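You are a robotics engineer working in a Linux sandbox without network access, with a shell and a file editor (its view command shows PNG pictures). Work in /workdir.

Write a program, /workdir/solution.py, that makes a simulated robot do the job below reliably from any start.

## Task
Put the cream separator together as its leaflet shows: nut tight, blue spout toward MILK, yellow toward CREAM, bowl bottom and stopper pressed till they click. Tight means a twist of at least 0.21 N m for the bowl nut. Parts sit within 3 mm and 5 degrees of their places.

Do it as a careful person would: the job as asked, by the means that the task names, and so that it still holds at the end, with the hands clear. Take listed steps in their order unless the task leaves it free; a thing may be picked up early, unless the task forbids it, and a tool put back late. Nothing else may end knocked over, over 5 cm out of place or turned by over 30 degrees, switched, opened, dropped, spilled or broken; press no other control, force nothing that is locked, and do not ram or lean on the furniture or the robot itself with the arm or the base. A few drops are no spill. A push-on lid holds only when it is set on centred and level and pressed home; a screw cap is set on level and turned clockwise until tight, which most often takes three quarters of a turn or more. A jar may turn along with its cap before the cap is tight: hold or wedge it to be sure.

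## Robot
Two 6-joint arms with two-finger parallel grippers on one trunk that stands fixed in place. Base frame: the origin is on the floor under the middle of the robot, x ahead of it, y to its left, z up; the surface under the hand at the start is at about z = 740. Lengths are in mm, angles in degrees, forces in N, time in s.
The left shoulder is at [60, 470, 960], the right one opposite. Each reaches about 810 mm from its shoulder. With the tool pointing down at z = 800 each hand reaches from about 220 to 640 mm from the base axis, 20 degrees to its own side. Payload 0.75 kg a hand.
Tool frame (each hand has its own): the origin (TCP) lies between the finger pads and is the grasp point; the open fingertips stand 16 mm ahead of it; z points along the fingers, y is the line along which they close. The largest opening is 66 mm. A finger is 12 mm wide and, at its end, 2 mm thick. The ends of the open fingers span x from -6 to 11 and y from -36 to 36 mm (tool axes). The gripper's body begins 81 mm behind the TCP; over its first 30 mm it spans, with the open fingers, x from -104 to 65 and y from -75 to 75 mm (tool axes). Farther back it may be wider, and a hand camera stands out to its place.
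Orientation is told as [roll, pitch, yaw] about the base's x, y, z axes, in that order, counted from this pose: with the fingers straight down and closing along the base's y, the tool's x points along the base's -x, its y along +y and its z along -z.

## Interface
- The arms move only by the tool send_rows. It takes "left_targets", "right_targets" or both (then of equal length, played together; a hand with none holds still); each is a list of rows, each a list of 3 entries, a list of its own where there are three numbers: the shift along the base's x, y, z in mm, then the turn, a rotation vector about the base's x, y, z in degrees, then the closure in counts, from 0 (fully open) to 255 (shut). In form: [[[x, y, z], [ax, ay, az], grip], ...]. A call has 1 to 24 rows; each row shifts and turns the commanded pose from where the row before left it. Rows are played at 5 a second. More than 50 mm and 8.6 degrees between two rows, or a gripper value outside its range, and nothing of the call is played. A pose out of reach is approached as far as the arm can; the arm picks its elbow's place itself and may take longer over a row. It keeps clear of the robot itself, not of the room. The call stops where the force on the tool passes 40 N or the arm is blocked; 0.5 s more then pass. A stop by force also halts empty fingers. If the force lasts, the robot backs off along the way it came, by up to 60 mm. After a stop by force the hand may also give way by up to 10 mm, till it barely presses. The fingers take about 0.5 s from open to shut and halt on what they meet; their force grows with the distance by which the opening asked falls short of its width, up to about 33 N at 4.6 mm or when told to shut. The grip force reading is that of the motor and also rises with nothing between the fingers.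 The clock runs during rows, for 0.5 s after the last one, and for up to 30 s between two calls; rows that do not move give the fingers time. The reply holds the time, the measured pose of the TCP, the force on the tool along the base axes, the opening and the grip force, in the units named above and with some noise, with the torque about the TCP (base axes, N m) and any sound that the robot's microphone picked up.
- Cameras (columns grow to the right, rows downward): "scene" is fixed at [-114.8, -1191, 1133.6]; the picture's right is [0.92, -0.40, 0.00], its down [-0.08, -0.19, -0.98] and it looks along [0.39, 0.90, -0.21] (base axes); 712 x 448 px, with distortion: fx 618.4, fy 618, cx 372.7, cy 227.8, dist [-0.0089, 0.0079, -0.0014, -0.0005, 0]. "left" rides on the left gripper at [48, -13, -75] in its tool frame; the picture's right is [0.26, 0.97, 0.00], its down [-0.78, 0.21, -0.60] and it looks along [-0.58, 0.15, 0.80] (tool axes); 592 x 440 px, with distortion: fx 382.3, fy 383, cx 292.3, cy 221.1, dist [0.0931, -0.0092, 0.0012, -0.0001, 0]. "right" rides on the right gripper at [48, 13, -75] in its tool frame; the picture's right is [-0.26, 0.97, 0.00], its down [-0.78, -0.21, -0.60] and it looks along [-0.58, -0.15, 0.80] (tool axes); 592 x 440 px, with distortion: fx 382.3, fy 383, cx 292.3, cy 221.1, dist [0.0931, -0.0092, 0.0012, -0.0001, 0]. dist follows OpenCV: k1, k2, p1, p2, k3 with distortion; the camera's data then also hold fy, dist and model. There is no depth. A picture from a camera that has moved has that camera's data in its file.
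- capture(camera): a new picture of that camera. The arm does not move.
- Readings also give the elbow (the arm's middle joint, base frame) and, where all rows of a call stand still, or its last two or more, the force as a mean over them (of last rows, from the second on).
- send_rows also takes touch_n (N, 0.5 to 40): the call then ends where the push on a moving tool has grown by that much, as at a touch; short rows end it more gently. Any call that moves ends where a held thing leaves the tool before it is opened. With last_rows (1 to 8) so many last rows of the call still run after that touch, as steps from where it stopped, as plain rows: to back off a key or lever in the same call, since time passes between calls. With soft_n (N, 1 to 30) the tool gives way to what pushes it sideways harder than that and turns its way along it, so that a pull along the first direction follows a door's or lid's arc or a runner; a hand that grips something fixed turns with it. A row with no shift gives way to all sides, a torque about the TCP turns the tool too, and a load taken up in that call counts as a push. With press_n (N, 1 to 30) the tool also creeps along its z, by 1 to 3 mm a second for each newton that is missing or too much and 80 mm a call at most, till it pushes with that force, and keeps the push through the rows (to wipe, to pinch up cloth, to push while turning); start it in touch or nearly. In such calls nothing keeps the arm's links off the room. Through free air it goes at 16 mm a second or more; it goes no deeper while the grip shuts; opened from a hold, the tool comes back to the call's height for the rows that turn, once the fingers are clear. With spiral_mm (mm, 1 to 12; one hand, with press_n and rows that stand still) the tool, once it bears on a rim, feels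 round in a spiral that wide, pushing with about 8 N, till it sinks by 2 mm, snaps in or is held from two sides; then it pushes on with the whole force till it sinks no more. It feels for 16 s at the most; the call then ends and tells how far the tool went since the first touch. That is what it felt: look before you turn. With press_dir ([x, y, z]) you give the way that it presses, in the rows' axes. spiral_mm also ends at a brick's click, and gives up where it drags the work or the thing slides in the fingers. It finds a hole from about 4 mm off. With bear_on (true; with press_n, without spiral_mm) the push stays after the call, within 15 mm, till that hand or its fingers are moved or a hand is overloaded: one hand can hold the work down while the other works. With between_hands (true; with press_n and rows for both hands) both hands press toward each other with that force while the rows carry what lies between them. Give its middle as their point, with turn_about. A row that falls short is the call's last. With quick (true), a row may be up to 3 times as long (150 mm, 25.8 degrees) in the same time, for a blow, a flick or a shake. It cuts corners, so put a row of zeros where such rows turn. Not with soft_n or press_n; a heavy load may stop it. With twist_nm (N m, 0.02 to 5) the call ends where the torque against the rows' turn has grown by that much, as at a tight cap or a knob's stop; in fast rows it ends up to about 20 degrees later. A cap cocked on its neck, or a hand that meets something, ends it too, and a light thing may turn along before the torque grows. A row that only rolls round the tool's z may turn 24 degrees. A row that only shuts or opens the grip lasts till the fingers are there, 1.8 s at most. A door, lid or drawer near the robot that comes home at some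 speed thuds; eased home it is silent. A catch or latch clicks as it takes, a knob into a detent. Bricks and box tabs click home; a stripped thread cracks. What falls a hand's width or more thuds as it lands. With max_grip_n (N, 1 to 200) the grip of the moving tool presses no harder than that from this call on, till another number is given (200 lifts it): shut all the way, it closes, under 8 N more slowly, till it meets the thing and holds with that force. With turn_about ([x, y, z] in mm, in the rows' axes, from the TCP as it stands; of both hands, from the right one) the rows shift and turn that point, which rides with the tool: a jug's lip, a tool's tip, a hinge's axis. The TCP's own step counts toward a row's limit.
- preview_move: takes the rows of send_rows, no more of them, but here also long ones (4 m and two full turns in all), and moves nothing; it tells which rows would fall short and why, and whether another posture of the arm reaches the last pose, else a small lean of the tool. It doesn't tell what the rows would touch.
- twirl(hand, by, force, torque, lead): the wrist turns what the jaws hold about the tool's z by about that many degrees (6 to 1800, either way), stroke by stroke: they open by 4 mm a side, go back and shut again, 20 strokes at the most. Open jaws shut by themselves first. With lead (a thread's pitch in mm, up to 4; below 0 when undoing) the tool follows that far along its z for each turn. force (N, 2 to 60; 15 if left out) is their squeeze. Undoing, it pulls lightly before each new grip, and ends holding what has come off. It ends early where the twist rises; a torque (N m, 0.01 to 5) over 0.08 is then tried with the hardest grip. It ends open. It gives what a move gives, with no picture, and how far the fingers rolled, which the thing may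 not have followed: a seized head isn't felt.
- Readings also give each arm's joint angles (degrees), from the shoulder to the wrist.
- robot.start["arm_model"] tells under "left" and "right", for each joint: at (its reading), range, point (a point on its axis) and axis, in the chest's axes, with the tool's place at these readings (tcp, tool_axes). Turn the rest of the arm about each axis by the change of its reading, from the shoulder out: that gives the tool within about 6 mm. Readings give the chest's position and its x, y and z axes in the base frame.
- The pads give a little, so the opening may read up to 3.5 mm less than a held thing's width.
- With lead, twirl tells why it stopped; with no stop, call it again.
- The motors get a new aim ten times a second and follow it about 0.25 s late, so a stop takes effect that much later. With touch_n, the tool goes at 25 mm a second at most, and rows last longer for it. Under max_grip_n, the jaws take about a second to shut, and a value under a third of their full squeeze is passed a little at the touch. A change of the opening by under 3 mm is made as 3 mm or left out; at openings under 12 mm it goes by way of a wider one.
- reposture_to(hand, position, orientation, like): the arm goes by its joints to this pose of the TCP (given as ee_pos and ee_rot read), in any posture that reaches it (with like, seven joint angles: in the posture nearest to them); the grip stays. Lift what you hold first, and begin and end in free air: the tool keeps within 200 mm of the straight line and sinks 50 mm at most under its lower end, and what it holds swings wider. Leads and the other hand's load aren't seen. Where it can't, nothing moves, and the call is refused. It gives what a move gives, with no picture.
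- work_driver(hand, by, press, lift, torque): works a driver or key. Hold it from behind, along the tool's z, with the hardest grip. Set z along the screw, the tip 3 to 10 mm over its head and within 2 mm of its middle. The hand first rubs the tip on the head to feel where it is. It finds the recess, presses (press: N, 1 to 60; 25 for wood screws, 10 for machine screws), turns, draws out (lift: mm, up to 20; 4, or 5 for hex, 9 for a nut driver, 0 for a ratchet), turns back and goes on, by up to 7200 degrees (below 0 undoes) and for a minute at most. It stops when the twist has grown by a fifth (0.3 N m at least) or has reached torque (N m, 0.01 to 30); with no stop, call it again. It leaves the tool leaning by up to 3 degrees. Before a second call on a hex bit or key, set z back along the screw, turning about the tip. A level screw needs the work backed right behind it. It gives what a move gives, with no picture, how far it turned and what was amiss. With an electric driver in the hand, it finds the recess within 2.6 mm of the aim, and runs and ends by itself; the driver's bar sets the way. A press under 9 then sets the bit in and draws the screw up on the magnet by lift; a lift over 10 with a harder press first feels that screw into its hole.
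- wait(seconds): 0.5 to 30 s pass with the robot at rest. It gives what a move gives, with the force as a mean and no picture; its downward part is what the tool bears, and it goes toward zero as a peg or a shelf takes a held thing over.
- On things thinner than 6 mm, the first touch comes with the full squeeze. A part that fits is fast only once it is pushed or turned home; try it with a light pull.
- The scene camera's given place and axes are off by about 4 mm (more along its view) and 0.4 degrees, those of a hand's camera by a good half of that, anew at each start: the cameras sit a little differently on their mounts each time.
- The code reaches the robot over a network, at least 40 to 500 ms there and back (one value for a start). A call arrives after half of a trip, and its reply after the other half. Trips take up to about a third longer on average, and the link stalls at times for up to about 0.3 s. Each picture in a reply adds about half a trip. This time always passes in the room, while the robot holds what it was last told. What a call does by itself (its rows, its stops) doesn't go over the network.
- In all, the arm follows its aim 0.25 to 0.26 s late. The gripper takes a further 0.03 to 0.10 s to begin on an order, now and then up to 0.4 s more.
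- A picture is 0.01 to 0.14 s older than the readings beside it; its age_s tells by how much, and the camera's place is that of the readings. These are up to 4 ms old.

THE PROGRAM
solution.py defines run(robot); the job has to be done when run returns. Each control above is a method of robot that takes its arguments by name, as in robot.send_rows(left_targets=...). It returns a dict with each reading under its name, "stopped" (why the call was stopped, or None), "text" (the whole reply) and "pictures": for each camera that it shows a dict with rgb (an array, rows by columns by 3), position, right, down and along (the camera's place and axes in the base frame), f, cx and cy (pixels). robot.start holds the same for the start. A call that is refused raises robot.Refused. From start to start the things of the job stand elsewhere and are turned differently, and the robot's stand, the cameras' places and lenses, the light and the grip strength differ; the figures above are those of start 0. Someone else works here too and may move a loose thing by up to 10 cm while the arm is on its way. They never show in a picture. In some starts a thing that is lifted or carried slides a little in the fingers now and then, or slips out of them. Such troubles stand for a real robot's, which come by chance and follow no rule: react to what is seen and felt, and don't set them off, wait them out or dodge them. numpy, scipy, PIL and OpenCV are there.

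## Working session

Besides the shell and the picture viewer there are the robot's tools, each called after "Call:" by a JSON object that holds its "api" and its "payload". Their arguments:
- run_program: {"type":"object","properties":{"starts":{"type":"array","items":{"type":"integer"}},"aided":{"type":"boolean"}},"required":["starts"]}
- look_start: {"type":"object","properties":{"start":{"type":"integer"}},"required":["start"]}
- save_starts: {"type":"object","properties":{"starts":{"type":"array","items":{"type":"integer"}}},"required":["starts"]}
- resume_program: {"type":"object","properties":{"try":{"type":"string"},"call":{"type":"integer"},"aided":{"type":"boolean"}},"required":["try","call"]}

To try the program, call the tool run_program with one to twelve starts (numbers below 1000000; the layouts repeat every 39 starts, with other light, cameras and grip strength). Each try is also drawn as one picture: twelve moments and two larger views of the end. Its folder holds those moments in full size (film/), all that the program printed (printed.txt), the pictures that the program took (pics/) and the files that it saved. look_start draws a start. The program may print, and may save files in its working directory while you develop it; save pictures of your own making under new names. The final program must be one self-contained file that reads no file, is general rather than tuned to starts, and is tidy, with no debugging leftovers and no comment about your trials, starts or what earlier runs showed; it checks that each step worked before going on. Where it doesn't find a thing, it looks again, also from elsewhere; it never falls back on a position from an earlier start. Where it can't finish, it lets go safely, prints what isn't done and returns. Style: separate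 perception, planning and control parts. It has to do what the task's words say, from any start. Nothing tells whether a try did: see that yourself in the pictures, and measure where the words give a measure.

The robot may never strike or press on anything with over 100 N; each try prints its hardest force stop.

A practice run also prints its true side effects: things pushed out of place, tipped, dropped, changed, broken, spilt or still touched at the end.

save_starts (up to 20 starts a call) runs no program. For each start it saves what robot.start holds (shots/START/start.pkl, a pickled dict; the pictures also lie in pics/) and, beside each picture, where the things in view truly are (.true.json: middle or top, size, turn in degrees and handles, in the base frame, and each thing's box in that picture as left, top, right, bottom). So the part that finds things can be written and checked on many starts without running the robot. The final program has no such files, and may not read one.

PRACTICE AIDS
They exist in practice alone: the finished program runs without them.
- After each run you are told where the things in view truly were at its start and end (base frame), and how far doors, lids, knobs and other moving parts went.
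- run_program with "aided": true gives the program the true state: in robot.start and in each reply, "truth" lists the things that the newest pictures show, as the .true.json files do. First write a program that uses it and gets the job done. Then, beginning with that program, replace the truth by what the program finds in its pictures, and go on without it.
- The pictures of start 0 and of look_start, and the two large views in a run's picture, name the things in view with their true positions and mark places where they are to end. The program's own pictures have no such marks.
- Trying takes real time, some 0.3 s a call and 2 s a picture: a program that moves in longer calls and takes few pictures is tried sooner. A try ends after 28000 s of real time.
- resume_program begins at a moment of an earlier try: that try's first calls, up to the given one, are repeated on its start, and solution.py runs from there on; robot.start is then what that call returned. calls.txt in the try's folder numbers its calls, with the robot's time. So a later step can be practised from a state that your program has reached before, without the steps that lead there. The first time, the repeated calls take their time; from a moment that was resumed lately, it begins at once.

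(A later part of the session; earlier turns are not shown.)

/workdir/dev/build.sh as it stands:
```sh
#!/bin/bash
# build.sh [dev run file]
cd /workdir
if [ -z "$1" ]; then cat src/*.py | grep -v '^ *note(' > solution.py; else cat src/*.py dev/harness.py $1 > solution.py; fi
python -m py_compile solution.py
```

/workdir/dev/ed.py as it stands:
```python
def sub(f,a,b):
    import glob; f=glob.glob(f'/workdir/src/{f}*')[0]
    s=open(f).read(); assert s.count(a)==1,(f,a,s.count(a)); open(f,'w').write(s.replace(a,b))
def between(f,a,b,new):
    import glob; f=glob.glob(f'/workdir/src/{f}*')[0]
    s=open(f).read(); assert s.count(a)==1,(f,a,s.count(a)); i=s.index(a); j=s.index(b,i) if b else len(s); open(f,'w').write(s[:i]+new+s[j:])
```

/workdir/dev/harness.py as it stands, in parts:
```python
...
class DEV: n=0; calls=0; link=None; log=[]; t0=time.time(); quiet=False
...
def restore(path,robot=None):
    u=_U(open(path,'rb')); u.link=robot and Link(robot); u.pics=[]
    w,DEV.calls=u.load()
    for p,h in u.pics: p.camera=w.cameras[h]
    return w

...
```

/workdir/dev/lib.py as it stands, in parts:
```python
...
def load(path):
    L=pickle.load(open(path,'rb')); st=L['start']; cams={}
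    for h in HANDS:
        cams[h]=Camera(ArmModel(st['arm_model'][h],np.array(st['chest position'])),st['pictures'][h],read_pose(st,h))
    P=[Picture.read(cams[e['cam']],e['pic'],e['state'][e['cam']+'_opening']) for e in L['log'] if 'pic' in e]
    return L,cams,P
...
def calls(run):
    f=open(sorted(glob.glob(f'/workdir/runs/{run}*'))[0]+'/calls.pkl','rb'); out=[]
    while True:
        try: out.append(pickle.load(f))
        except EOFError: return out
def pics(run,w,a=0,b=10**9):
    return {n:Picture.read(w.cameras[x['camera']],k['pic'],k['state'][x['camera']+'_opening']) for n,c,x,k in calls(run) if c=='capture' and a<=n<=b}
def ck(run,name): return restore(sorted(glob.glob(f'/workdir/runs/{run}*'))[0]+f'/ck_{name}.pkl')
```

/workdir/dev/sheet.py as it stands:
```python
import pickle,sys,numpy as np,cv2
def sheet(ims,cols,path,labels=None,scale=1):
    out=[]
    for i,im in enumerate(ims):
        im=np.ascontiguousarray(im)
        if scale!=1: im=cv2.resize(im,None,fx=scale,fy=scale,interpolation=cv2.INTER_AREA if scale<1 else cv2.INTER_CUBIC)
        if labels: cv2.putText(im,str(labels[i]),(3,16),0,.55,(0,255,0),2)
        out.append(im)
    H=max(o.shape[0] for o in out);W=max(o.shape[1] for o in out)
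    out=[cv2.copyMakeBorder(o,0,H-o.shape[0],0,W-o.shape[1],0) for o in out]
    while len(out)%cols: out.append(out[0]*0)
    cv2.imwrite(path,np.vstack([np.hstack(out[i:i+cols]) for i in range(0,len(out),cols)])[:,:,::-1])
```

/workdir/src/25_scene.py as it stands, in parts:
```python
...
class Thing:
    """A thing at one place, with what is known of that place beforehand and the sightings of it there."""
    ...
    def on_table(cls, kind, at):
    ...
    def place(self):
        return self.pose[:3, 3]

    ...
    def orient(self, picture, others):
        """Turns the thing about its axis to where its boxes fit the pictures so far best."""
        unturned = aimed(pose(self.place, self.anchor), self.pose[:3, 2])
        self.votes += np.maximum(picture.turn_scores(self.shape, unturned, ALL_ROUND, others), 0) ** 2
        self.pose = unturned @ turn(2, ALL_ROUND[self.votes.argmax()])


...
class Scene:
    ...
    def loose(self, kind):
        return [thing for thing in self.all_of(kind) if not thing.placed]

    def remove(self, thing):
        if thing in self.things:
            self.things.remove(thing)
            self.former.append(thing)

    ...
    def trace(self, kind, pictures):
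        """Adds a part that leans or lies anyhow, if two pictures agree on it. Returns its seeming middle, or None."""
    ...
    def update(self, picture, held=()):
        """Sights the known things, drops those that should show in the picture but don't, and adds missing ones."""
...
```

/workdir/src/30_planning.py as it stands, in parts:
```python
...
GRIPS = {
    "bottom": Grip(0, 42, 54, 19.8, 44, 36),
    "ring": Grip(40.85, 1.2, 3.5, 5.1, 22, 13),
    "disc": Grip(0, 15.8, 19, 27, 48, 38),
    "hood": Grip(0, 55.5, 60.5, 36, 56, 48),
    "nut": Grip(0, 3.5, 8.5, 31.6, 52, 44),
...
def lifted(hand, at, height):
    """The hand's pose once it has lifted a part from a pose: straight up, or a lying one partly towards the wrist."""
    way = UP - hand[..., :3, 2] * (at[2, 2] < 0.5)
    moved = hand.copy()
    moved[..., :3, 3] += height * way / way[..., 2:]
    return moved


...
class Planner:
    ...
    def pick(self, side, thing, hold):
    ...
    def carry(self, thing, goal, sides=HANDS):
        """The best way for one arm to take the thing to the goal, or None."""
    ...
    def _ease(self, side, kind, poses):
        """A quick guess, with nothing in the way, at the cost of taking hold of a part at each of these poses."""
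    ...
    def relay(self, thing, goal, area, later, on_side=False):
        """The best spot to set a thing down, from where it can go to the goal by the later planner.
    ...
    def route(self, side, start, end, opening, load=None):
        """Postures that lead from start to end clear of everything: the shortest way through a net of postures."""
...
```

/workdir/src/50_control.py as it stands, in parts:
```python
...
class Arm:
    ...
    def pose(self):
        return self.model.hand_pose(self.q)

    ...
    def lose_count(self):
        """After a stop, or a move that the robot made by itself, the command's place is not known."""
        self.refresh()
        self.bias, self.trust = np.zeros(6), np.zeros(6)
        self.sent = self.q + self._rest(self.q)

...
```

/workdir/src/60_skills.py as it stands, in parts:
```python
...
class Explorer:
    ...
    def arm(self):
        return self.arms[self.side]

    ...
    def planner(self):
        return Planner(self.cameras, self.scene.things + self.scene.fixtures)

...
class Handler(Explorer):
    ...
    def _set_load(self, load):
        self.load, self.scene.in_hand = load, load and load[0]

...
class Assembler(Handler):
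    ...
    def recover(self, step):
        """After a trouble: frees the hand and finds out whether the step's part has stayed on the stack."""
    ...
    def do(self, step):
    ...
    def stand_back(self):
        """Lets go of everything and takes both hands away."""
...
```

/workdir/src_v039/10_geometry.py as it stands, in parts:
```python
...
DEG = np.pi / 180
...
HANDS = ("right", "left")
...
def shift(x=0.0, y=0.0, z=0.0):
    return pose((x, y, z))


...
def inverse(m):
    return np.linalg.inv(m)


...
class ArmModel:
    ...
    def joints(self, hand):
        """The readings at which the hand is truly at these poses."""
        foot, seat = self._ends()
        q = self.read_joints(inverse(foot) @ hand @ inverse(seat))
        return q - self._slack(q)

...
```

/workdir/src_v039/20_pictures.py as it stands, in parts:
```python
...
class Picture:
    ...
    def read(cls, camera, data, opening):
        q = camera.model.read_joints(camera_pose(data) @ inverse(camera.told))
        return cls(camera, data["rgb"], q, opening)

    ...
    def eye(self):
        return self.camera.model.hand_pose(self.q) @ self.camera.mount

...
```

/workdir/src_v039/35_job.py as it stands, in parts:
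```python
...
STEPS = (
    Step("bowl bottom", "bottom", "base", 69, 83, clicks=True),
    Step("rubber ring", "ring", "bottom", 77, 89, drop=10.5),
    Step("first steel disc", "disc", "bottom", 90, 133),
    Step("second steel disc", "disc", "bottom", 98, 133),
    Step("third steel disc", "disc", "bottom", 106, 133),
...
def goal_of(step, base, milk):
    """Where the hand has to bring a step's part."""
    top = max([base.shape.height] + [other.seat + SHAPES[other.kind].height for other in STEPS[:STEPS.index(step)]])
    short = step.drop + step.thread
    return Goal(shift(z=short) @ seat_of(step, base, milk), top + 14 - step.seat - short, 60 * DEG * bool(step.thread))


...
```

```bash
cd /workdir; python - <<'E'
exec(open('dev/ed.py').read())
between('30','            ends = [thing.pose] if','        guess += 2 * np.maximum(1 - room','''            first = [ease[side] + self._ease(side, thing.kind, thing.pose[None]) for side in HANDS]
            second = [ease[side] + (self._ease(side, thing.kind, goal.pose[None]) if thing.kind != "stopper" else 0)
                      for side in HANDS]
            guess = np.minimum(*first) + np.minimum(*second)
''')
E
cat > dev/t78.py <<'E'
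from lib import *
def show(c): return c and (c.side,round(c.cost,1),c.grip.tip,round(np.arccos(abs(c.pick[2,2]))/DEG))
for run,k,a,b,kind in (('039_start217',8,576,596,'blue'),('039_start219',8,768,768,'blue'),('039_start214',8,619,632,'blue'),('039_start218',0,90,125,'bottom'),('039_start221',11,712,712,'float')):
    w=ck(run,f'step{k}'); w.scene.remove(w.scene.loose(kind)[0])
    P=pics(run,w,a,b); L=[]
    for n,p in P.items():
        w.scene.update(p); L.append(p)
        if not w.scene.loose(kind): w.scene.trace(kind,L[-4:] if len(P)>1 else L*2)
    t=w.scene.loose(kind)[0]
    if t.shape.boxes and t.turn_unknown:
        for p in L: t.orient(p,[])
    print(run,t.place.round(),t.pose[:3,2].round(2),t.pose[:3,0].round(2),t.votes.max())
    goal=goal_of(STEPS[k],w.base,w.milk)
    for hop in range(3):
        pl=w.planner; t0=time.time()
        c=pl.carry(t,goal); print('  direct',show(c),round(time.time()-t0))
        r=pl.relay(t,goal,w.area,pl); print('  relay',r and (round(r[0],1),r[1].pose[:3,3].round(),show(r[2])),round(time.time()-t0))
        if not c and not r and t.shape.boxes:
            r=pl.relay(t,goal,w.area,pl,True); print('  side',r and (round(r[0],1),r[1].pose[:3,3].round(),r[1].pose[:3,2].round(2),show(r[2])),round(time.time()-t0),flush=True)
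        if not r or c and c.cost<r[0]+2: break
        q0=w.cameras[r[2].side].model.joints(lifted(t.pose@r[2].pick,t.pose,25)); q1=w.cameras[r[2].side].model.joints(shift(z=35)@r[1].pose@r[2].place)
        w.scene.remove(t)
        try: print('   route',len(w.planner.route(r[2].side,q0,q1,3,(kind,inverse(r[2].pick)))),(q0/DEG).round(),(q1/DEG).round())
        except Trouble as e: print(e)
        t=Thing.on_table(kind,r[1].pose); w.scene.things.append(t)
E
cd dev; export OMP_NUM_THREADS=1; python t78.py
```

```text
039_start217 [ 297. -166.  795.] [0.76 0.65 0.  ] [ 0.58 -0.69 -0.44] 2.5245123605842177
  direct None 0
  relay (np.float64(13.3), array([412.,  44., 740.]), ('left', np.float64(12.3), 59.4, 50)) 3
   route 2 [ -52.   47.   80. -104.   40.   21.] [-34.  49.  67. -44.  88. 125.]
  direct ('right', np.float64(1.0), 59.4, 5) 0
  relay (np.float64(1.1), array([412.,  44., 740.]), ('left', np.float64(0.0), 59.4, 0)) 2
039_start219 [ 279. -371.  813.] [ 0.13 -0.08 -0.99] [-0.89  0.43 -0.15] 0.2630359639006584
  direct None 0
  relay None 2
  side (np.float64(10.9), array([ 345., -239.,  795.]), array([ 0.5 , -0.87,  0.  ]), ('right', np.float64(8.7), 12, 0)) 7
   route 2 [  37.    1.  136.   -9.   38. -106.] [ 63.  51.  89. -59. 110.  31.]
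  direct ('right', np.float64(2.2), 59.4, 0) 0
  relay (np.float64(3.4), array([ 421., -237.,  740.]), ('right', np.float64(2.1), 59.4, 0)) 2
039_start214 [ 412. -393.  795.] [-0.46 -0.89 -0.  ] [ 0.8  -0.42 -0.43] 0.747546936388392
  direct ('right', np.float64(4.8), 59.4, 20) 0
  relay (np.float64(4.8), array([ 340., -383.,  740.]), ('right', np.float64(4.4), 59.4, 20)) 2
039_start218 [393.  28. 782.] [-0.32  0.85 -0.41] [-0.93 -0.21  0.3 ] 0.0
  direct ('left', np.float64(26.8), 42, 75) 0
  relay (np.float64(26.4), array([297.,   3., 740.]), ('left', np.float64(26.4), 42, 75)) 0
039_start221 [599. -28. 740.] [-0. -0.  1.] [ 1. -0.  0.] 0.0
  direct ('right', np.float64(15.8), 12, 50) 0
  relay (np.float64(13.7), array([ 320., -251.,  740.]), ('right', np.float64(13.7), 12, 50)) 0
   route 4 [ 30.  62.  53.  58.  37. -78.] [ 58.  39. 100. -32.  84. 151.]
  direct ('right', np.float64(0.0), 12, 0) 0
  relay (np.float64(0.0), array([ 470., -281.,  740.]), ('right', np.float64(0.0), 12, 0)) 0
```

```bash
cd /workdir; cat > dev/e17.py <<'E'


def after_slip(robot,run,k,side,n,last):
    import glob
    w=restore(sorted(glob.glob(f'/workdir/runs/{run}*'))[0]+f'/ck_step{k}.pkl',robot); step=STEPS[k]; DEV.calls=n
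    for a in w.arms.values(): a.lose_count()
    w.side=side; w.grip=GRIPS[step.kind]; w.topmost=None; w.arm.grip=255
    w.scene.remove(w.scene.loose(step.kind)[0]); w._set_load((step.kind,np.eye(4)))
    try:
        w.recover(step)
        for step in STEPS[k:last+1]: w.do(step)
    except Trouble as t: print(t)
    w.stand_back()
CASES=(('039_start217',8,569,8),('039_start219',8,732,8),('039_start218',0,89,0),('039_start221',11,694,11))
def run(robot):
    for name,k,n,last in CASES:
        f=open(f'/workdir/runs/{name}/calls.pkl','rb')
        for _ in range(n): r=pickle.load(f)
        if np.allclose(r[3]['right_ee_pos'],robot.start['right_ee_pos'],atol=3) and np.allclose(r[3]['left_ee_pos'],robot.start['left_ee_pos'],atol=3):
            return after_slip(robot,name,k,'right' if 'right_targets' in r[2] else 'left',n,last)
    print('no case')
E
dev/build.sh dev/e17.py; grep -h "DROP\|TROUBLE" runs/039_start218/notes.txt | head -2;  grep -h -A2 "DROP kind=blue" runs/039_start217/notes.txt
```

```text
[86] DROP kind=bottom at=[384.59 -13.67 127.67] axis=[-0.09 -0.15  0.98] base=[426.57 -99.1 ]
[89] TROUBLE why=dropped by the test
[566] DROP kind=blue at=[ 286.9  -143.02  186.49] axis=[-0.01 -0.21  0.98] base=[ 422.37 -103.21]
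[567] reply heard=thud
[569] TROUBLE why=dropped by the test
```

Call:
{"api": "resume_program", "payload": {"try": "039_start218", "call": 89}}

```text
start 218: the program ran to its end; ended at 565 s after 182 calls; force stops 0; side effects: none; picture: runs/040_start218/film.png
truly, at the start (base frame, mm): rubber ring middle [271.0, 172.0, 751.0], turned -104.0 degrees; steel disc middle [565.0, 41.0, 751.0], turned -167.0 degrees; steel disc middle [396.0, 180.0, 751.0], turned -54.0 degrees; steel disc middle [389.0, 288.0, 751.0], turned 5.0 degrees; brass top disc middle [656.0, 230.0, 751.0], turned -85.0 degrees; bowl hood middle [523.0, 169.0, 772.0], turned 81.0 degrees; blue milk spout middle [295.0, -290.0, 772.0], turned 97.0 degrees; yellow cream spout middle [457.0, -275.0, 766.0], turned -95.0 degrees; float chamber middle [275.0, -477.0, 759.0], turned -88.0 degrees; orange float middle [569.0, -187.0, 752.0], turned 58.0 degrees; milk can middle [607.0, -413.0, 779.0], turned -98.0 degrees; bowl bottom middle [301.0, 13.0, 786.0], turned 176.0 degrees; bowl nut middle [550.0, -106.0, 747.0], turned 15.0 degrees; can stopper middle [416.0, 30.0, 750.0], turned 91.0 degrees; ring rest middle [271.0, 172.0, 744.0], turned -104.0 degrees
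truly, at the end (base frame, mm): rubber ring middle [271.0, 172.0, 751.0], turned -104.0 degrees; steel disc middle [565.0, 41.0, 751.0], turned -167.0 degrees; steel disc middle [396.0, 180.0, 751.0], turned -54.0 degrees; steel disc middle [389.0, 288.0, 751.0], turned 5.0 degrees; brass top disc middle [656.0, 230.0, 751.0], turned -85.0 degrees; bowl hood middle [523.0, 169.0, 772.0], turned 81.0 degrees; blue milk spout middle [295.0, -290.0, 772.0], turned 97.0 degrees; yellow cream spout middle [457.0, -275.0, 766.0], turned -95.0 degrees; float chamber middle [275.0, -477.0, 759.0], turned -88.0 degrees; orange float middle [569.0, -187.0, 752.0], turned 58.0 degrees; milk can middle [607.0, -413.0, 779.0], turned -98.0 degrees; bowl bottom middle [420.0, -100.0, 855.0], turned -42.0 degrees; bowl nut middle [550.0, -106.0, 747.0], turned 15.0 degrees; can stopper middle [416.0, 70.0, 750.0], turned -98.0 degrees; ring rest middle [271.0, 172.0, 744.0], turned -104.0 degrees
bowl bottom: the part doesn't show in the hand
```

Call:
{"api": "resume_program", "payload": {"try": "039_start219", "call": 732}}

```text
start 219: the program ran to its end; ended at 1376 s after 141 calls; force stops 0; side effects: none; picture: runs/041_start219/film.png
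truly, at the start (base frame, mm): rubber ring middle [322.0, 226.0, 751.0], turned -93.0 degrees; steel disc middle [428.0, 38.0, 751.0], turned -89.0 degrees; steel disc middle [589.0, -9.0, 751.0], turned 25.0 degrees; steel disc middle [593.0, 130.0, 751.0], turned 9.0 degrees; brass top disc middle [704.0, 336.0, 751.0], turned -166.0 degrees; bowl hood middle [451.0, 179.0, 772.0], turned -164.0 degrees; blue milk spout middle [340.0, -234.0, 772.0], turned 90.0 degrees; yellow cream spout middle [506.0, -219.0, 766.0], turned -81.0 degrees; float chamber middle [365.0, -411.0, 759.0], turned 63.0 degrees; orange float middle [631.0, -181.0, 752.0], turned -53.0 degrees; milk can middle [642.0, -409.0, 779.0], turned 2.0 degrees; bowl bottom middle [303.0, 69.0, 786.0], turned -93.0 degrees; bowl nut middle [577.0, 246.0, 747.0], turned 29.0 degrees; can stopper middle [362.0, -81.0, 750.0], turned -171.0 degrees; stopper holder middle [310.0, -50.0, 751.0], turned -90.0 degrees; ring rest middle [322.0, 226.0, 744.0], turned -93.0 degrees
truly, at the end (base frame, mm): blue milk spout middle [469.0, -26.0, 830.0], turned -90.0 degrees; float chamber middle [366.0, -412.0, 759.0], turned 64.0 degrees; orange float middle [631.0, -181.0, 752.0], turned -53.0 degrees; milk can middle [642.0, -409.0, 779.0], turned 2.0 degrees; can stopper middle [349.0, -79.0, 751.0], turned -175.0 degrees; ring rest middle [322.0, 227.0, 744.0], turned -93.0 degrees
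blue spout: the part stands askew in its seat
```

Call:
{"api": "resume_program", "payload": {"try": "039_start217", "call": 569}}

```text
start 217: the program ran to its end; ended at 1108 s after 96 calls; force stops 0; side effects: none; picture: runs/042_start217/film.png
truly, at the start (base frame, mm): rubber ring middle [282.0, 116.0, 751.0], turned -94.0 degrees; steel disc middle [402.0, 24.0, 751.0], turned -115.0 degrees; steel disc middle [398.0, 163.0, 751.0], turned -37.0 degrees; steel disc middle [353.0, 286.0, 751.0], turned 162.0 degrees; brass top disc middle [515.0, 282.0, 751.0], turned -54.0 degrees; bowl hood middle [694.0, 235.0, 772.0], turned -42.0 degrees; blue milk spout middle [296.0, -264.0, 772.0], turned 90.0 degrees; yellow cream spout middle [510.0, -284.0, 766.0], turned -83.0 degrees; float chamber middle [320.0, -422.0, 759.0], turned -87.0 degrees; orange float middle [564.0, -130.0, 752.0], turned 66.0 degrees; milk can middle [489.0, -462.0, 779.0], turned 78.0 degrees; bowl bottom middle [524.0, 72.0, 786.0], turned 86.0 degrees; bowl nut middle [293.0, -29.0, 747.0], turned -174.0 degrees; can stopper middle [533.0, -25.0, 750.0], turned 50.0 degrees; ring rest middle [282.0, 116.0, 744.0], turned -94.0 degrees; stopper holder middle [260.0, -100.0, 751.0], turned -90.0 degrees
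truly, at the end (base frame, mm): bowl hood middle [420.0, -100.0, 854.0], turned -83.0 degrees; blue milk spout middle [419.0, -76.0, 830.0], turned -89.0 degrees; yellow cream spout middle [510.0, -284.0, 766.0], turned -83.0 degrees; float chamber middle [320.0, -422.0, 759.0], turned -87.0 degrees; orange float middle [564.0, -130.0, 752.0], turned 66.0 degrees; milk can middle [489.0, -462.0, 779.0], turned 78.0 degrees; bowl nut middle [420.0, -100.0, 894.0], turned -169.0 degrees; can stopper middle [440.0, 257.0, 751.0], turned -33.0 degrees
blue spout: the part isn't where it was
blue spout: the fingers closed to 7.8 mm
```

```bash
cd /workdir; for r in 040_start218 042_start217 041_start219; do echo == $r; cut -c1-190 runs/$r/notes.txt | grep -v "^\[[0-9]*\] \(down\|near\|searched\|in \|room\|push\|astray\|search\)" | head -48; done
```

```text
== 040_start218
[95] checkpoint step0 call=95 t=144.10
[95] ==== bowl bottom 
[97] gone kind=stopper s=0.11 share=1.00
[174] gone kind=stopper s=0.15 share=0.90
[178] plan direct=26.69 relay=26.32 side=left tilt=75.00
[181] before grip there=True fresh=True s=0.47 share=0.33 off=[ 0.04 -0.02 -0.04  0.   -0.   -0.01] votes=0.00
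[184] before grip there=True fresh=True s=0.54 share=0.39 off=[-0.01  0.02 -0.05 -0.01 -0.01 -0.01] votes=0.00
[187] at grip miss=[ 0.65 -0.04  0.13 -0.11 -0.04 -0.06]
[188] closed miss=[ 1.19 -0.79 -0.52  0.05 -0.13  0.16] opening=17.60 width=19.80 f=[-1.3  1.7  0.9]
[190] held scores=[0.11 0.28] moved=[ -1.8   -5.43 -18.2   21.42   5.75  -5.25]
[193] held scores=[0.11 0.27] moved=[ -3.01 -18.38   3.23 -22.59   2.54  -0.  ]
[193] TROUBLE why=the part doesn't show in the hand
[196] held scores=[0.12 0.26] moved=[ -3.1  -18.39   3.25 -22.41   2.64  -0.14]
[198] held scores=[0.15 0.58] moved=[-11.65 -14.     3.   -19.32  14.35  -0.04]
[231] plan direct=0.76 relay=False side=right tilt=5.00
[234] before grip there=True fresh=True s=0.69 share=0.70 off=[-0.01 -0.02 -0.01  0.   -0.   -0.  ] votes=0.00
[237] before grip there=True fresh=True s=0.71 share=0.69 off=[-0.06 -0.03 -0.    0.   -0.    0.  ] votes=0.00
[242] at grip miss=[ 1.   -0.2  -1.23  0.11  0.08 -0.27]
[243] closed miss=[ 2.14 -0.59 -1.12  0.19  0.01 -0.17] opening=19.40 width=19.80 f=[1.7 2.9 1. ]
[245] held scores=[0.7  0.29] moved=[ 1.51 -1.25  0.2   0.26  0.18 -0.  ]
[247] held scores=[0.64 0.61] moved=[-0.01 -0.01 -0.04 -0.01  0.03 -0.  ]
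[249] held scores=[0.64 0.61] moved=[-0.01 -0.   -0.01 -0.02  0.01  0.  ]
[253] entry miss=[ 0.44  0.47  0.34  0.03 -0.09  0.08] f=[ 4.1  4.3 -3.3]
[261] reply heard=snap
[269] seated off=[-0.73 -0.02  0.11  0.05 -0.1   0.  ]
== 042_start217
[575] checkpoint step8 call=575 t=997.41
[575] ==== blue spout 
[575] move kind=stopper start=[499.59  -3.03 750.92] to=[416.68 218.19 750.92] side=left cost=4.88
[578] gone kind=stopper s=0.05 share=0.90
[578] before grip there=False fresh=False s=0.69 share=0.69 off=[-0.01  0.02 -0.01  0.    0.    0.  ] votes=0.00
[578] TROUBLE why=the part isn't where it was
[586] gone kind=holder s=0.04 share=0.75
[596] nozzle votes=0.39
[596] plan direct=inf relay=13.32 side=None tilt=None
[596] move kind=blue start=[ 296.92 -166.27  794.66] to=[412.05  44.14 740.  ] side=left cost=12.29
[599] before grip there=True fresh=True s=0.73 share=0.81 off=[-0.04 -0.02  0.2  -0.07  0.08 -0.  ] votes=0.39
[602] before grip there=True fresh=True s=0.81 share=0.52 off=[-0.01 -0.   -0.01 -0.02  0.03 -0.  ] votes=0.39
[605] at grip miss=[-0.07  0.13 -0.27  0.07 -0.12  0.02]
[606] closed miss=[ 1.18 -1.28  2.94 -0.32 -0.13  0.2 ] opening=7.80 width=3.80 f=[-0.7  0.4  3.2]
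[606] TROUBLE why=the fingers closed to 7.8 mm
[609] held scores=[0.2  0.79] moved=[-2.73 11.72 -2.64  3.33 -3.98 -4.63]
[611] held scores=[0.85 0.82] moved=[-1.01  0.51 -0.81  0.13  0.91  0.01]
[625] nozzle votes=0.64
[625] plan direct=0.71 relay=False side=right tilt=5.00
[627] before grip there=True fresh=True s=0.77 share=0.48 off=[-0.   -0.07  0.    0.    0.   -0.25] votes=1.06
[630] before grip there=True fresh=True s=0.75 share=0.29 off=[-0.01 -0.01  0.01  0.01 -0.   -0.  ] votes=1.27
[634] at grip miss=[-0.07  1.09 -0.1   0.14 -0.22  0.03]
[635] closed miss=[ 0.13  1.52  0.2   0.35 -0.28  0.11] opening=3.40 width=3.80 f=[-0.1 -0.9 -0.3]
[637] held scores=[0.8  0.47] moved=[ 0.    3.42  1.65  1.87  0.32 -0.01]
[637] held nozzle off=[ 0.    3.42  1.65  1.86  0.33 -1.  ]
[640] held scores=[0.69 0.67] moved=[ 0.14 -0.47  0.5  -0.38  0.02  0.02]
[640] held nozzle off=[ 0.14 -0.47  0.5  -0.37  0.02  0.25]
[646] held scores=[0.4  0.33] moved=[ 1.26  0.18 -0.89  0.06 -1.36 -0.  ]
[646] held nozzle off=[ 1.26  0.18 -0.89  0.05 -1.36  0.5 ]
[648] entry miss=[-0.45 -0.8  -0.65  0.03  0.4  -0.18] f=[-4.3 -5.  -1.5]
[657] seated off=[-0.41 -0.42 -0.01 -0.15 -0.12  0.25]
[657] misfit share=0.20 off=[-0.41 -0.42 -0.01 -0.15 -0.12  0.25]
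== 041_start219
[738] checkpoint step8 call=738 t=1251.79
[738] ==== blue spout 
[740] gone kind=stopper s=0.09 share=1.00
[744] gone kind=yellow s=0.09 share=0.60
[762] nozzle votes=0.72
[762] plan direct=inf relay=12.00 side=None tilt=None
[762] move kind=blue start=[ 278.62 -371.36  812.69] to=[ 344.83 -209.21  794.9 ] side=right cost=9.71
[764] before grip there=True fresh=True s=0.61 share=0.63 off=[ 0.06  0.07 -0.15  0.    0.03 -0.  ] votes=0.72
[767] before grip there=True fresh=True s=0.57 share=0.45 off=[-0.    0.02 -0.12  0.01 -0.02  0.  ] votes=0.72
[770] at grip miss=[-0.02 -0.85 -0.32 -0.26  0.08  0.28]
[771] closed miss=[ 0.35 -0.87 -0.63 -0.17 -0.19  0.22] opening=3.40 width=3.40 f=[1.5 1.  4.2]
[773] held scores=[0.66 0.63] moved=[ 0.26 -0.45 -0.51 -0.29 -0.08 -0.03]
[776] held scores=[0.75 0.72] moved=[-0.18  0.06 -0.03 -0.27 -0.16  0.11]
[786] gone kind=blue s=0.16 share=0.63
[792] nozzle votes=0.40
[792] plan direct=2.48 relay=False side=right tilt=0.00
[794] before grip there=True fresh=True s=0.59 share=0.69 off=[ 0.08 -0.04  0.05  0.02  0.01 -0.  ] votes=0.40
[797] before grip there=True fresh=True s=0.58 share=0.45 off=[ 0.05 -0.02 -0.03 -0.   -0.    0.  ] votes=0.40
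[801] at grip miss=[-0.88 -0.12 -1.07  0.    0.07  0.26]
[802] closed miss=[-0.75 -0.48  1.08  0.64 -0.83  0.2 ] opening=3.40 width=3.80 f=[ 3.5  1.3 -0.2]
[804] held scores=[0.38 0.53] moved=[ 1.37 -2.94 -3.43 -3.26 -1.97 -1.18]
[806] held scores=[0.7  0.67] moved=[-0.42 -0.5   0.44 -0.42  0.12  0.  ]
[812] held scores=[0.52 0.5 ] moved=[-0.62 -0.49 -1.13 -0.62  0.43 -0.  ]
[816] entry miss=[ 0.2   0.27  0.94  0.2   0.08 -0.19] f=[-2.6 -2.5 -1. ]
[826] seated off=None
[829] seated off=[-0.14 -0.29  0.03  0.04  0.12  6.5 ]
[829] misfit share=1.30 off=[-0.15 -0.3   0.03  0.04  0.12  6.5 ]
[829] TROUBLE why=the part stands askew in its seat
[831] seated off=[ 0.02 -0.48  0.2   0.04  0.13  6.5 ]
[833] nozzle votes=0.70
[833] plan direct=7.35 relay=8.40 side=right tilt=5.00
[835] before grip there=True fresh=True s=0.73 share=0.36 off=[ 0.11  0.07  0.25  0.13  0.   -0.  ] votes=0.70
[838] before grip there=True fresh=True s=0.76 share=0.17 off=[-0.01  0.03 -0.02  0.08  0.06 -0.  ] votes=0.70
[843] at grip miss=[-0.05  0.57 -0.73  0.09 -0.02 -0.08]
[844] closed miss=[-0.53  0.81 -0.29  0.28  0.2  -0.17] opening=3.20 width=3.80 f=[ 4.1  1.5 -0.6]
[850] held scores=[0.72 0.68] moved=[ 0.31  1.86  0.59  1.21 -0.82 -0.  ]
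[852] held scores=[0.72 0.69] moved=[-0.09 -0.    0.18  0.02  0.07 -0.  ]
[858] held scores=[0.36 0.37] moved=[-1.72 -0.55 -2.64 -0.37  1.89  0.  ]
[860] entry miss=[ 0.55 -0.11 -0.4   0.03 -0.27 -0.07] f=[ 5.4  4.2 -0.8]
[868] seated off=None
[871] seated off=[-0.78 -0.02  0.22 -0.04  0.15  0.25]
[871] misfit share=0.26 off=[-0.78 -0.01  0.22 -0.04  0.15  0.25]
```

```bash
cd /workdir; dev/build.sh dev/full.py; rm -rf src_v043; cp -r src src_v043
```

```text
(no output)
```

Call:
{"api": "run_program", "payload": {"starts": [222,223,224,225,226,227,228,229,230,231,232,233]}}

```text
start 222: the program ran to its end; ended at 1626 s after 948 calls; force stops 0; side effects: none; picture: runs/043_start222/film.png
truly, at the start (base frame, mm): rubber ring middle [249.0, 280.0, 751.0], turned -96.0 degrees; steel disc middle [533.0, -38.0, 751.0], turned -156.0 degrees; steel disc middle [393.0, 220.0, 751.0], turned -73.0 degrees; steel disc middle [394.0, 337.0, 751.0], turned -138.0 degrees; brass top disc middle [605.0, 349.0, 751.0], turned -89.0 degrees; bowl hood middle [532.0, 226.0, 772.0], turned -41.0 degrees; blue milk spout middle [271.0, -183.0, 772.0], turned 90.0 degrees; yellow cream spout middle [473.0, -179.0, 766.0], turned -90.0 degrees; float chamber middle [317.0, -392.0, 759.0], turned -167.0 degrees; orange float middle [680.0, -296.0, 752.0], turned -30.0 degrees; milk can middle [501.0, -342.0, 779.0], turned -90.0 degrees; bowl bottom middle [260.0, 102.0, 786.0], turned -97.0 degrees; bowl nut middle [384.0, 76.0, 747.0], turned 151.0 degrees; can stopper middle [471.0, 99.0, 750.0], turned -176.0 degrees; stopper holder middle [260.0, 0.0, 751.0], turned -90.0 degrees; ring rest middle [249.0, 280.0, 744.0], turned -96.0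 degrees
truly, at the end (base frame, mm): blue milk spout middle [420.0, 24.0, 830.0], turned -91.0 degrees; yellow cream spout middle [419.0, -26.0, 882.0], turned -90.0 degrees; float chamber middle [418.0, -1.0, 921.0], turned -46.0 degrees; milk can middle [419.0, -1.0, 968.0], turned -47.0 degrees; can stopper middle [419.0, -1.0, 987.0], turned 88.0 degrees; ring rest middle [249.0, 281.0, 744.0], turned -96.0 degrees
second steel disc: the left arm: stopped in row 4 (left hand): the held thing left the tool; the commanded pose is now the measured one
blue spout: the right arm: stopped in row 3 (right hand): the held thing left the tool; the commanded pose is now the measured one
float: the part stands askew in its seat
float: the part stands askew in its seat
The separator is put together.

start 223: the program ran to its end; ended at 1238 s after 836 calls; force stops 0; side effects: none; picture: runs/043_start223/film.png
truly, at the start (base frame, mm): rubber ring middle [249.0, 172.0, 751.0], turned -87.0 degrees; steel disc middle [378.0, -7.0, 751.0], turned -172.0 degrees; steel disc middle [412.0, 188.0, 751.0], turned -75.0 degrees; steel disc middle [256.0, 295.0, 751.0], turned 129.0 degrees; brass top disc middle [598.0, 279.0, 751.0], turned 98.0 degrees; bowl hood middle [521.0, 121.0, 772.0], turned 110.0 degrees; blue milk spout middle [280.0, -239.0, 772.0], turned 77.0 degrees; yellow cream spout middle [426.0, -298.0, 766.0], turned -90.0 degrees; float chamber middle [318.0, -461.0, 759.0], turned 165.0 degrees; orange float middle [524.0, -44.0, 752.0], turned -22.0 degrees; milk can middle [633.0, -443.0, 779.0], turned -103.0 degrees; bowl bottom middle [260.0, 45.0, 786.0], turned -102.0 degrees; bowl nut middle [665.0, 187.0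, 747.0], turned -161.0 degrees; can stopper middle [394.0, 94.0, 750.0], turned 143.0 degrees; stopper holder middle [260.0, -100.0, 751.0], turned -90.0 degrees; ring rest middle [249.0, 172.0, 744.0], turned -87.0 degrees
truly, at the end (base frame, mm): blue milk spout middle [421.0, -76.0, 830.0], turned -90.0 degrees; yellow cream spout middle [420.0, -125.0, 882.0], turned -90.0 degrees; float chamber middle [421.0, -100.0, 921.0], turned -150.0 degrees; milk can middle [421.0, -100.0, 968.0], turned 1.0 degrees; can stopper middle [421.0, -100.0, 987.0], turned 111.0 degrees; ring rest middle [249.0, 172.0, 744.0], turned -87.0 degrees
second steel disc: the right arm: stopped in row 4 (right hand): the held thing left the tool; the commanded pose is now the measured one
milk can: the right arm: stopped in row 4 (right hand): the held thing left the tool; the commanded pose is now the measured one
milk can: the part isn't where it was
The separator is put together.

start 224: the program ran to its end; ended at 1079 s after 714 calls; force stops 0; side effects: none; picture: runs/043_start224/film.png
truly, at the start (base frame, mm): rubber ring middle [263.0, 216.0, 751.0], turned -81.0 degrees; steel disc middle [546.0, -124.0, 751.0], turned 27.0 degrees; steel disc middle [392.0, 26.0, 751.0], turned -144.0 degrees; steel disc middle [513.0, 244.0, 751.0], turned -76.0 degrees; brass top disc middle [630.0, 239.0, 751.0], turned -28.0 degrees; bowl hood middle [400.0, 179.0, 772.0], turned 79.0 degrees; blue milk spout middle [279.0, -279.0, 772.0], turned 81.0 degrees; yellow cream spout middle [448.0, -269.0, 766.0], turned -91.0 degrees; float chamber middle [274.0, -454.0, 759.0], turned 160.0 degrees; orange float middle [555.0, -247.0, 752.0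], turned -75.0 degrees; milk can middle [612.0, -441.0, 779.0], turned -15.0 degrees; bowl bottom middle [275.0, 36.0, 786.0], turned -94.0 degrees; bowl nut middle [491.0, -32.0, 747.0], turned 127.0 degrees; can stopper middle [249.0, -150.0, 750.0], turned -98.0 degrees; stopper holder middle [260.0, -100.0, 751.0], turned -90.0 degrees; ring rest middle [263.0, 216.0, 744.0], turned -81.0 degrees
truly, at the end (base frame, mm): blue milk spout middle [419.0, -76.0, 830.0], turned -89.0 degrees; yellow cream spout middle [420.0, -125.0, 882.0], turned -90.0 degrees; float chamber middle [419.0, -101.0, 921.0], turned -155.0 degrees; milk can middle [420.0, -101.0, 968.0], turned 28.0 degrees; can stopper middle [420.0, -101.0, 987.0], turned 164.0 degrees; ring rest middle [264.0, 216.0, 744.0], turned -82.0 degrees
The separator is put together.

start 225: the program ran to its end; ended at 1254 s after 749 calls; force stops 0; side effects: none; picture: runs/043_start225/film.png
truly, at the start (base frame, mm): rubber ring middle [288.0, 213.0, 751.0], turned -103.0 degrees; steel disc middle [457.0, 17.0, 751.0], turned 73.0 degrees; steel disc middle [406.0, 145.0, 751.0], turned -89.0 degrees; steel disc middle [446.0, 256.0, 751.0], turned -130.0 degrees; brass top disc middle [646.0, 266.0, 751.0], turned -38.0 degrees; bowl hood middle [537.0, 135.0, 772.0], turned -25.0 degrees; blue milk spout middle [279.0, -262.0, 772.0], turned 100.0 degrees; yellow cream spout middle [455.0, -307.0, 766.0], turned 179.0 degrees; float chamber middle [365.0, -458.0, 759.0], turned -92.0 degrees; orange float middle [572.0, -279.0, 752.0], turned 0.0 degrees; milk can middle [539.0, -454.0, 779.0], turned 102.0 degrees; bowl bottom middle [291.0, 27.0, 786.0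], turned 9.0 degrees; bowl nut middle [503.0, -168.0, 747.0], turned 23.0 degrees; can stopper middle [579.0, -141.0, 751.0], turned 4.0 degrees; ring rest middle [288.0, 213.0, 744.0], turned -103.0 degrees; stopper holder middle [260.0, -100.0, 751.0], turned -90.0 degrees
truly, at the end (base frame, mm): blue milk spout middle [421.0, -77.0, 830.0], turned -91.0 degrees; yellow cream spout middle [420.0, -124.0, 882.0], turned -90.0 degrees; float chamber middle [419.0, -100.0, 921.0], turned -47.0 degrees; milk can middle [420.0, -100.0, 968.0], turned 147.0 degrees; can stopper middle [420.0, -100.0, 987.0], turned -90.0 degrees; ring rest middle [287.0, 212.0, 744.0], turned -103.0 degrees
float: the part stands askew in its seat
The separator is put together.

start 226: the program ran to its end; ended at 1240 s after 872 calls; force stops 0; side effects: none; picture: runs/043_start226/film.png
truly, at the start (base frame, mm): rubber ring middle [268.0, 177.0, 751.0], turned -93.0 degrees; steel disc middle [402.0, 52.0, 751.0], turned -84.0 degrees; steel disc middle [405.0, 189.0, 751.0], turned -17.0 degrees; steel disc middle [529.0, 237.0, 751.0], turned -154.0 degrees; brass top disc middle [277.0, 303.0, 751.0], turned -20.0 degrees; bowl hood middle [500.0, 6.0, 772.0], turned -83.0 degrees; blue milk spout middle [290.0, -284.0, 772.0], turned 90.0 degrees; yellow cream spout middle [450.0, -246.0, 766.0], turned -85.0 degrees; float chamber middle [376.0, -457.0, 759.0], turned 62.0 degrees; orange float middle [570.0, -153.0, 752.0], turned -15.0 degrees; milk can middle [605.0, -442.0, 779.0], turned -68.0 degrees; bowl bottom middle [291.0, 38.0, 786.0], turned 148.0 degrees; bowl nut middle [346.0, -168.0, 747.0], turned 62.0 degrees;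 can stopper middle [324.0, -17.0, 751.0], turned -54.0 degrees; stopper holder middle [260.0, -100.0, 751.0], turned -90.0 degrees; ring rest middle [268.0, 177.0, 744.0], turned -93.0 degrees
truly, at the end (base frame, mm): blue milk spout middle [420.0, -76.0, 830.0], turned -90.0 degrees; yellow cream spout middle [420.0, -124.0, 882.0], turned -90.0 degrees; float chamber middle [419.0, -100.0, 921.0], turned 107.0 degrees; milk can middle [419.0, -101.0, 968.0], turned -33.0 degrees; can stopper middle [419.0, -101.0, 987.0], turned -176.0 degrees; ring rest middle [268.0, 178.0, 744.0], turned -93.0 degrees
rubber ring: the part doesn't show in its seat
rubber ring: the part doesn't show in its seat
The separator is put together.

start 227: the program ran to its end; ended at 1343 s after 811 calls; force stops 0; side effects: none; picture: runs/043_start227/film.png
truly, at the start (base frame, mm): rubber ring middle [343.0, 172.0, 751.0], turned -109.0 degrees; steel disc middle [570.0, -60.0, 751.0], turned -140.0 degrees; steel disc middle [454.0, 104.0, 751.0], turned 78.0 degrees; steel disc middle [474.0, 234.0, 751.0], turned -56.0 degrees; brass top disc middle [648.0, 212.0, 751.0], turned 106.0 degrees; bowl hood middle [576.0, 67.0, 772.0], turned 103.0 degrees; blue milk spout middle [340.0, -284.0, 772.0], turned 90.0 degrees; yellow cream spout middle [489.0, -266.0, 766.0], turned -96.0 degrees; float chamber middle [392.0, -505.0, 759.0], turned -119.0 degrees; orange float middle [605.0, -218.0, 752.0], turned 52.0 degrees; milk can middle [722.0, -433.0, 779.0], turned -112.0 degrees; bowl bottom middle [326.0, 12.0, 786.0], turned -78.0 degrees; bowl nut middle [466.0, 19.0, 747.0], turned 118.0 degrees; can stopper middle [379.0,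 -163.0, 750.0], turned -172.0 degrees; ring rest middle [343.0, 172.0, 744.0], turned -109.0 degrees; stopper holder middle [310.0, -100.0, 751.0], turned -90.0 degrees
truly, at the end (base frame, mm): blue milk spout middle [471.0, -76.0, 830.0], turned -90.0 degrees; yellow cream spout middle [469.0, -125.0, 882.0], turned -90.0 degrees; float chamber middle [471.0, -101.0, 921.0], turned -69.0 degrees; milk can middle [471.0, -101.0, 968.0], turned -36.0 degrees; can stopper middle [471.0, -101.0, 987.0], turned -155.0 degrees; ring rest middle [343.0, 172.0, 744.0], turned -109.0 degrees
The separator is put together.

start 228: the program ran to its end; ended at 1313 s after 784 calls; force stops 0; side effects: none; picture: runs/043_start228/film.png
truly, at the start (base frame, mm): rubber ring middle [309.0, 94.0, 751.0], turned -95.0 degrees; steel disc middle [522.0, 90.0, 751.0], turned 129.0 degrees; steel disc middle [398.0, 217.0, 751.0], turned 6.0 degrees; steel disc middle [258.0, 233.0, 751.0], turned -165.0 degrees; brass top disc middle [601.0, 227.0, 751.0], turned -154.0 degrees; bowl hood middle [561.0, -193.0, 772.0], turned 97.0 degrees; blue milk spout middle [268.0, -356.0, 772.0], turned 89.0 degrees; yellow cream spout middle [408.0, -364.0, 766.0], turned -86.0 degrees; float chamber middle [390.0, -537.0, 759.0], turned -152.0 degrees; orange float middle [554.0, -306.0, 752.0], turned -15.0 degrees; milk can middle [586.0, -471.0, 779.0], turned -96.0 degrees; bowl bottom middle [359.0, -41.0, 786.0], turned -63.0 degrees; bowl nut middle [467.0, -84.0, 747.0], turned -136.0 degrees; can stopper middle [242.0, -226.0, 750.0], turned -56.0 degrees; ring rest middle [309.0, 94.0, 744.0], turned -95.0 degrees; stopper holder middle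 [260.0, -150.0, 751.0], turned -90.0 degrees
truly, at the end (base frame, mm): blue milk spout middle [420.0, -126.0, 830.0], turned -90.0 degrees; yellow cream spout middle [420.0, -174.0, 882.0], turned -90.0 degrees; float chamber middle [420.0, -151.0, 921.0], turned -117.0 degrees; milk can middle [420.0, -150.0, 968.0], turned -56.0 degrees; can stopper middle [420.0, -150.0, 987.0], turned -122.0 degrees
float chamber: the part isn't where it was
The separator is put together.

start 229: the program ran to its end; ended at 1118 s after 808 calls; force stops 0; side effects: none; picture: runs/043_start229/film.png
truly, at the start (base frame, mm): rubber ring middle [319.0, 103.0, 751.0], turned -70.0 degrees; steel disc middle [458.0, -27.0, 751.0], turned -156.0 degrees; steel disc middle [454.0, 102.0, 751.0], turned -87.0 degrees; steel disc middle [566.0, 233.0, 751.0], turned -96.0 degrees; brass top disc middle [697.0, 222.0, 751.0], turned 29.0 degrees; bowl hood middle [570.0, 59.0, 772.0], turned 104.0 degrees; blue milk spout middle [324.0, -331.0, 772.0], turned 101.0 degrees; yellow cream spout middle [472.0, -307.0, 766.0], turned -90.0 degrees; float chamber middle [399.0, -498.0, 759.0], turned 177.0 degrees; orange float middle [551.0, -82.0, 752.0], turned 58.0 degrees; milk can middle [640.0, -499.0, 779.0], turned -2.0 degrees; bowl bottom middle [323.0, -44.0, 786.0], turned -27.0 degrees; bowl nut middle [616.0, -93.0, 747.0], turned 85.0 degrees; can stopper middle [577.0, -306.0, 750.0], turned -13.0 degrees; ring rest middle [319.0, 103.0, 744.0], turned -70.0 degrees; stopper holder middle [310.0, -150.0, 751.0], turned -90.0 degrees
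truly, at the end (base frame, mm): blue milk spout middle [469.0, -126.0, 830.0], turned -90.0 degrees; yellow cream spout middle [470.0, -175.0, 882.0], turned -90.0 degrees; float chamber middle [470.0, -152.0, 921.0], turned -138.0 degrees; milk can middle [469.0, -152.0, 968.0], turned 38.0 degrees; can stopper middle [469.0, -152.0, 987.0], turned -148.0 degrees
blue spout: the right arm: stopped in row 13 (right hand): the held thing left the tool; the commanded pose is now the measured one
yellow spout: the part stands askew in its seat
The separator is put together.

start 230: the program ran to its end; ended at 1170 s after 717 calls; force stops 0; side effects: none; picture: runs/043_start230/film.png
truly, at the start (base frame, mm): rubber ring middle [253.0, 163.0, 751.0], turned -97.0 degrees; steel disc middle [403.0, -1.0, 751.0], turned -83.0 degrees; steel disc middle [382.0, 95.0, 751.0], turned -3.0 degrees; steel disc middle [350.0, 290.0, 751.0], turned -142.0 degrees; brass top disc middle [492.0, 275.0, 751.0], turned -113.0 degrees; bowl hood middle [522.0, 121.0, 772.0], turned -49.0 degrees; blue milk spout middle [257.0, -293.0, 772.0], turned 91.0 degrees; yellow cream spout middle [391.0, -276.0, 766.0], turned -93.0 degrees; float chamber middle [410.0, -456.0, 759.0], turned -45.0 degrees; orange float middle [549.0, -174.0, 752.0], turned 163.0 degrees; milk can middle [627.0, -409.0, 779.0], turned 176.0 degrees; bowl bottom middle [272.0, 44.0, 786.0], turned -93.0 degrees; bowl nut middle [525.0, -44.0, 747.0], turned 36.0 degrees; can stopper middle [325.0, -74.0, 750.0], turned -176.0 degrees; stopper holder middle [260.0, -100.0, 751.0], turned -90.0 degrees; ring rest middle [253.0, 163.0, 744.0], turned -97.0 degrees
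truly, at the end (base frame, mm): blue milk spout middle [420.0, -76.0, 830.0], turned -89.0 degrees; yellow cream spout middle [419.0, -125.0, 882.0], turned -90.0 degrees; float chamber middle [420.0, -101.0, 921.0], turned -4.0 degrees; milk can middle [420.0, -101.0, 968.0], turned -149.0 degrees; can stopper middle [420.0, -101.0, 987.0], turned 104.0 degrees; ring rest middle [253.0, 163.0, 744.0], turned -97.0 degrees
The separator is put together.

start 231: the program ran to its end; ended at 1245 s after 959 calls; force stops 0; side effects: none; picture: runs/043_start231/film.png
truly, at the start (base frame, mm): rubber ring middle [262.0, 162.0, 751.0], turned -103.0 degrees; steel disc middle [412.0, -19.0, 751.0], turned 142.0 degrees; steel disc middle [404.0, 115.0, 751.0], turned -97.0 degrees; steel disc middle [378.0, 231.0, 751.0], turned 25.0 degrees; brass top disc middle [496.0, 169.0, 751.0], turned 93.0 degrees; bowl hood middle [544.0, 3.0, 772.0], turned -96.0 degrees; blue milk spout middle [283.0, -292.0, 772.0], turned 97.0 degrees; yellow cream spout middle [472.0, -310.0, 766.0], turned -76.0 degrees; float chamber middle [302.0, -473.0, 759.0], turned 120.0 degrees; orange float middle [519.0, -91.0, 752.0], turned 95.0 degrees; milk can middle [524.0, -494.0, 779.0], turned -87.0 degrees; bowl bottom middle [291.0, 10.0, 786.0], turned -94.0 degrees; bowl nut middle [543.0, -153.0, 747.0], turned 34.0 degrees; can stopper middle [300.0, -103.0, 751.0], turned 173.0 degrees; stopper holder middle [260.0, -150.0, 751.0], turned -90.0 degrees; ring rest middle [262.0, 162.0, 744.0], turned -103.0 degrees
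truly, at the end (base frame, mm): blue milk spout middle [420.0, -126.0, 830.0], turned -90.0 degrees; yellow cream spout middle [419.0, -174.0, 882.0], turned -90.0 degrees; float chamber middle [419.0, -150.0, 921.0], turned 163.0 degrees; milk can middle [419.0, -150.0, 968.0], turned -41.0 degrees; can stopper middle [419.0, -150.0, 987.0], turned 103.0 degrees; ring rest middle [262.0, 162.0, 744.0], turned -103.0 degrees
brass disc: the part isn't where it was
blue spout: the right arm: stopped in row 3 (right hand): the held thing left the tool; the commanded pose is now the measured one
float chamber: the part stands askew in its seat
float: the part stands askew in its seat
float: the part stands askew in its seat
milk can: the part stands askew in its seat
milk can: the part stands askew in its seat
The separator is put together.

start 232: the program ran to its end; ended at 1103 s after 690 calls; force stops 0; side effects: none; picture: runs/043_start232/film.png
truly, at the start (base frame, mm): rubber ring middle [334.0, 126.0, 751.0], turned -107.0 degrees; steel disc middle [462.0, 55.0, 751.0], turned 162.0 degrees; steel disc middle [581.0, -182.0, 751.0], turned -141.0 degrees; steel disc middle [362.0, 247.0, 751.0], turned -171.0 degrees; brass top disc middle [459.0, 167.0, 751.0], turned -167.0 degrees; bowl hood middle [598.0, 134.0, 772.0], turned 124.0 degrees; blue milk spout middle [340.0, -270.0, 772.0], turned 91.0 degrees; yellow cream spout middle [545.0, -311.0, 766.0], turned -176.0 degrees; float chamber middle [358.0, -522.0, 759.0], turned -66.0 degrees; orange float middle [562.0, -87.0, 752.0], turned -145.0 degrees; milk can middle [583.0, -477.0, 779.0], turned 105.0 degrees; bowl bottom middle [332.0, -10.0, 786.0], turned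 -94.0 degrees; bowl nut middle [447.0, -41.0, 747.0], turned 93.0 degrees; can stopper middle [476.0, -431.0, 751.0], turned 0.0 degrees; ring rest middle [334.0, 126.0, 744.0], turned -107.0 degrees; stopper holder middle [310.0, -150.0, 751.0], turned -90.0 degrees
truly, at the end (base frame, mm): blue milk spout middle [470.0, -126.0, 830.0], turned -91.0 degrees; yellow cream spout middle [469.0, -174.0, 882.0], turned -90.0 degrees; float chamber middle [470.0, -151.0, 921.0], turned -17.0 degrees; milk can middle [469.0, -151.0, 968.0], turned 152.0 degrees; can stopper middle [469.0, -151.0, 987.0], turned -151.0 degrees
The separator is put together.

start 233: the program ran to its end; ended at 1185 s after 778 calls; force stops 0; side effects: none; picture: runs/043_start233/film.png
truly, at the start (base frame, mm): rubber ring middle [267.0, 207.0, 751.0], turned -116.0 degrees; steel disc middle [506.0, 4.0, 751.0], turned -154.0 degrees; steel disc middle [384.0, 175.0, 751.0], turned 97.0 degrees; steel disc middle [453.0, 311.0, 751.0], turned -5.0 degrees; brass top disc middle [602.0, 251.0, 751.0], turned -33.0 degrees; bowl hood middle [534.0, 133.0, 772.0], turned -161.0 degrees; blue milk spout middle [295.0, -213.0, 772.0], turned 97.0 degrees; yellow cream spout middle [493.0, -232.0, 766.0], turned -95.0 degrees; float chamber middle [313.0, -393.0, 759.0], turned 15.0 degrees; orange float middle [660.0, -368.0, 752.0], turned -28.0 degrees; milk can middle [501.0, -403.0, 779.0], turned -95.0 degrees; bowl bottom middle [314.0, 50.0, 786.0], turned -98.0 degrees; bowl nut middle [349.0, -91.0, 747.0], turned -26.0 degrees; can stopper middle [290.0, -66.0, 750.0], turned 129.0 degrees; ring rest middle [267.0, 207.0, 744.0], turned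 -116.0 degrees; stopper holder middle [260.0, -50.0, 751.0], turned -90.0 degrees
truly, at the end (base frame, mm): blue milk spout middle [421.0, -25.0, 830.0], turned -93.0 degrees; yellow cream spout middle [421.0, -74.0, 882.0], turned -88.0 degrees; float chamber middle [420.0, -51.0, 921.0], turned 107.0 degrees; milk can middle [420.0, -51.0, 968.0], turned -60.0 degrees; can stopper middle [420.0, -51.0, 987.0], turned -138.0 degrees; ring rest middle [267.0, 207.0, 744.0], turned -116.0 degrees
blue spout: the part stands askew in its seat
yellow spout: the fingers closed to 8.7 mm
float chamber: the part stands askew in its seat
float chamber: the part stands askew in its seat
float: the part stands askew in its seat
The separator is put together.
```

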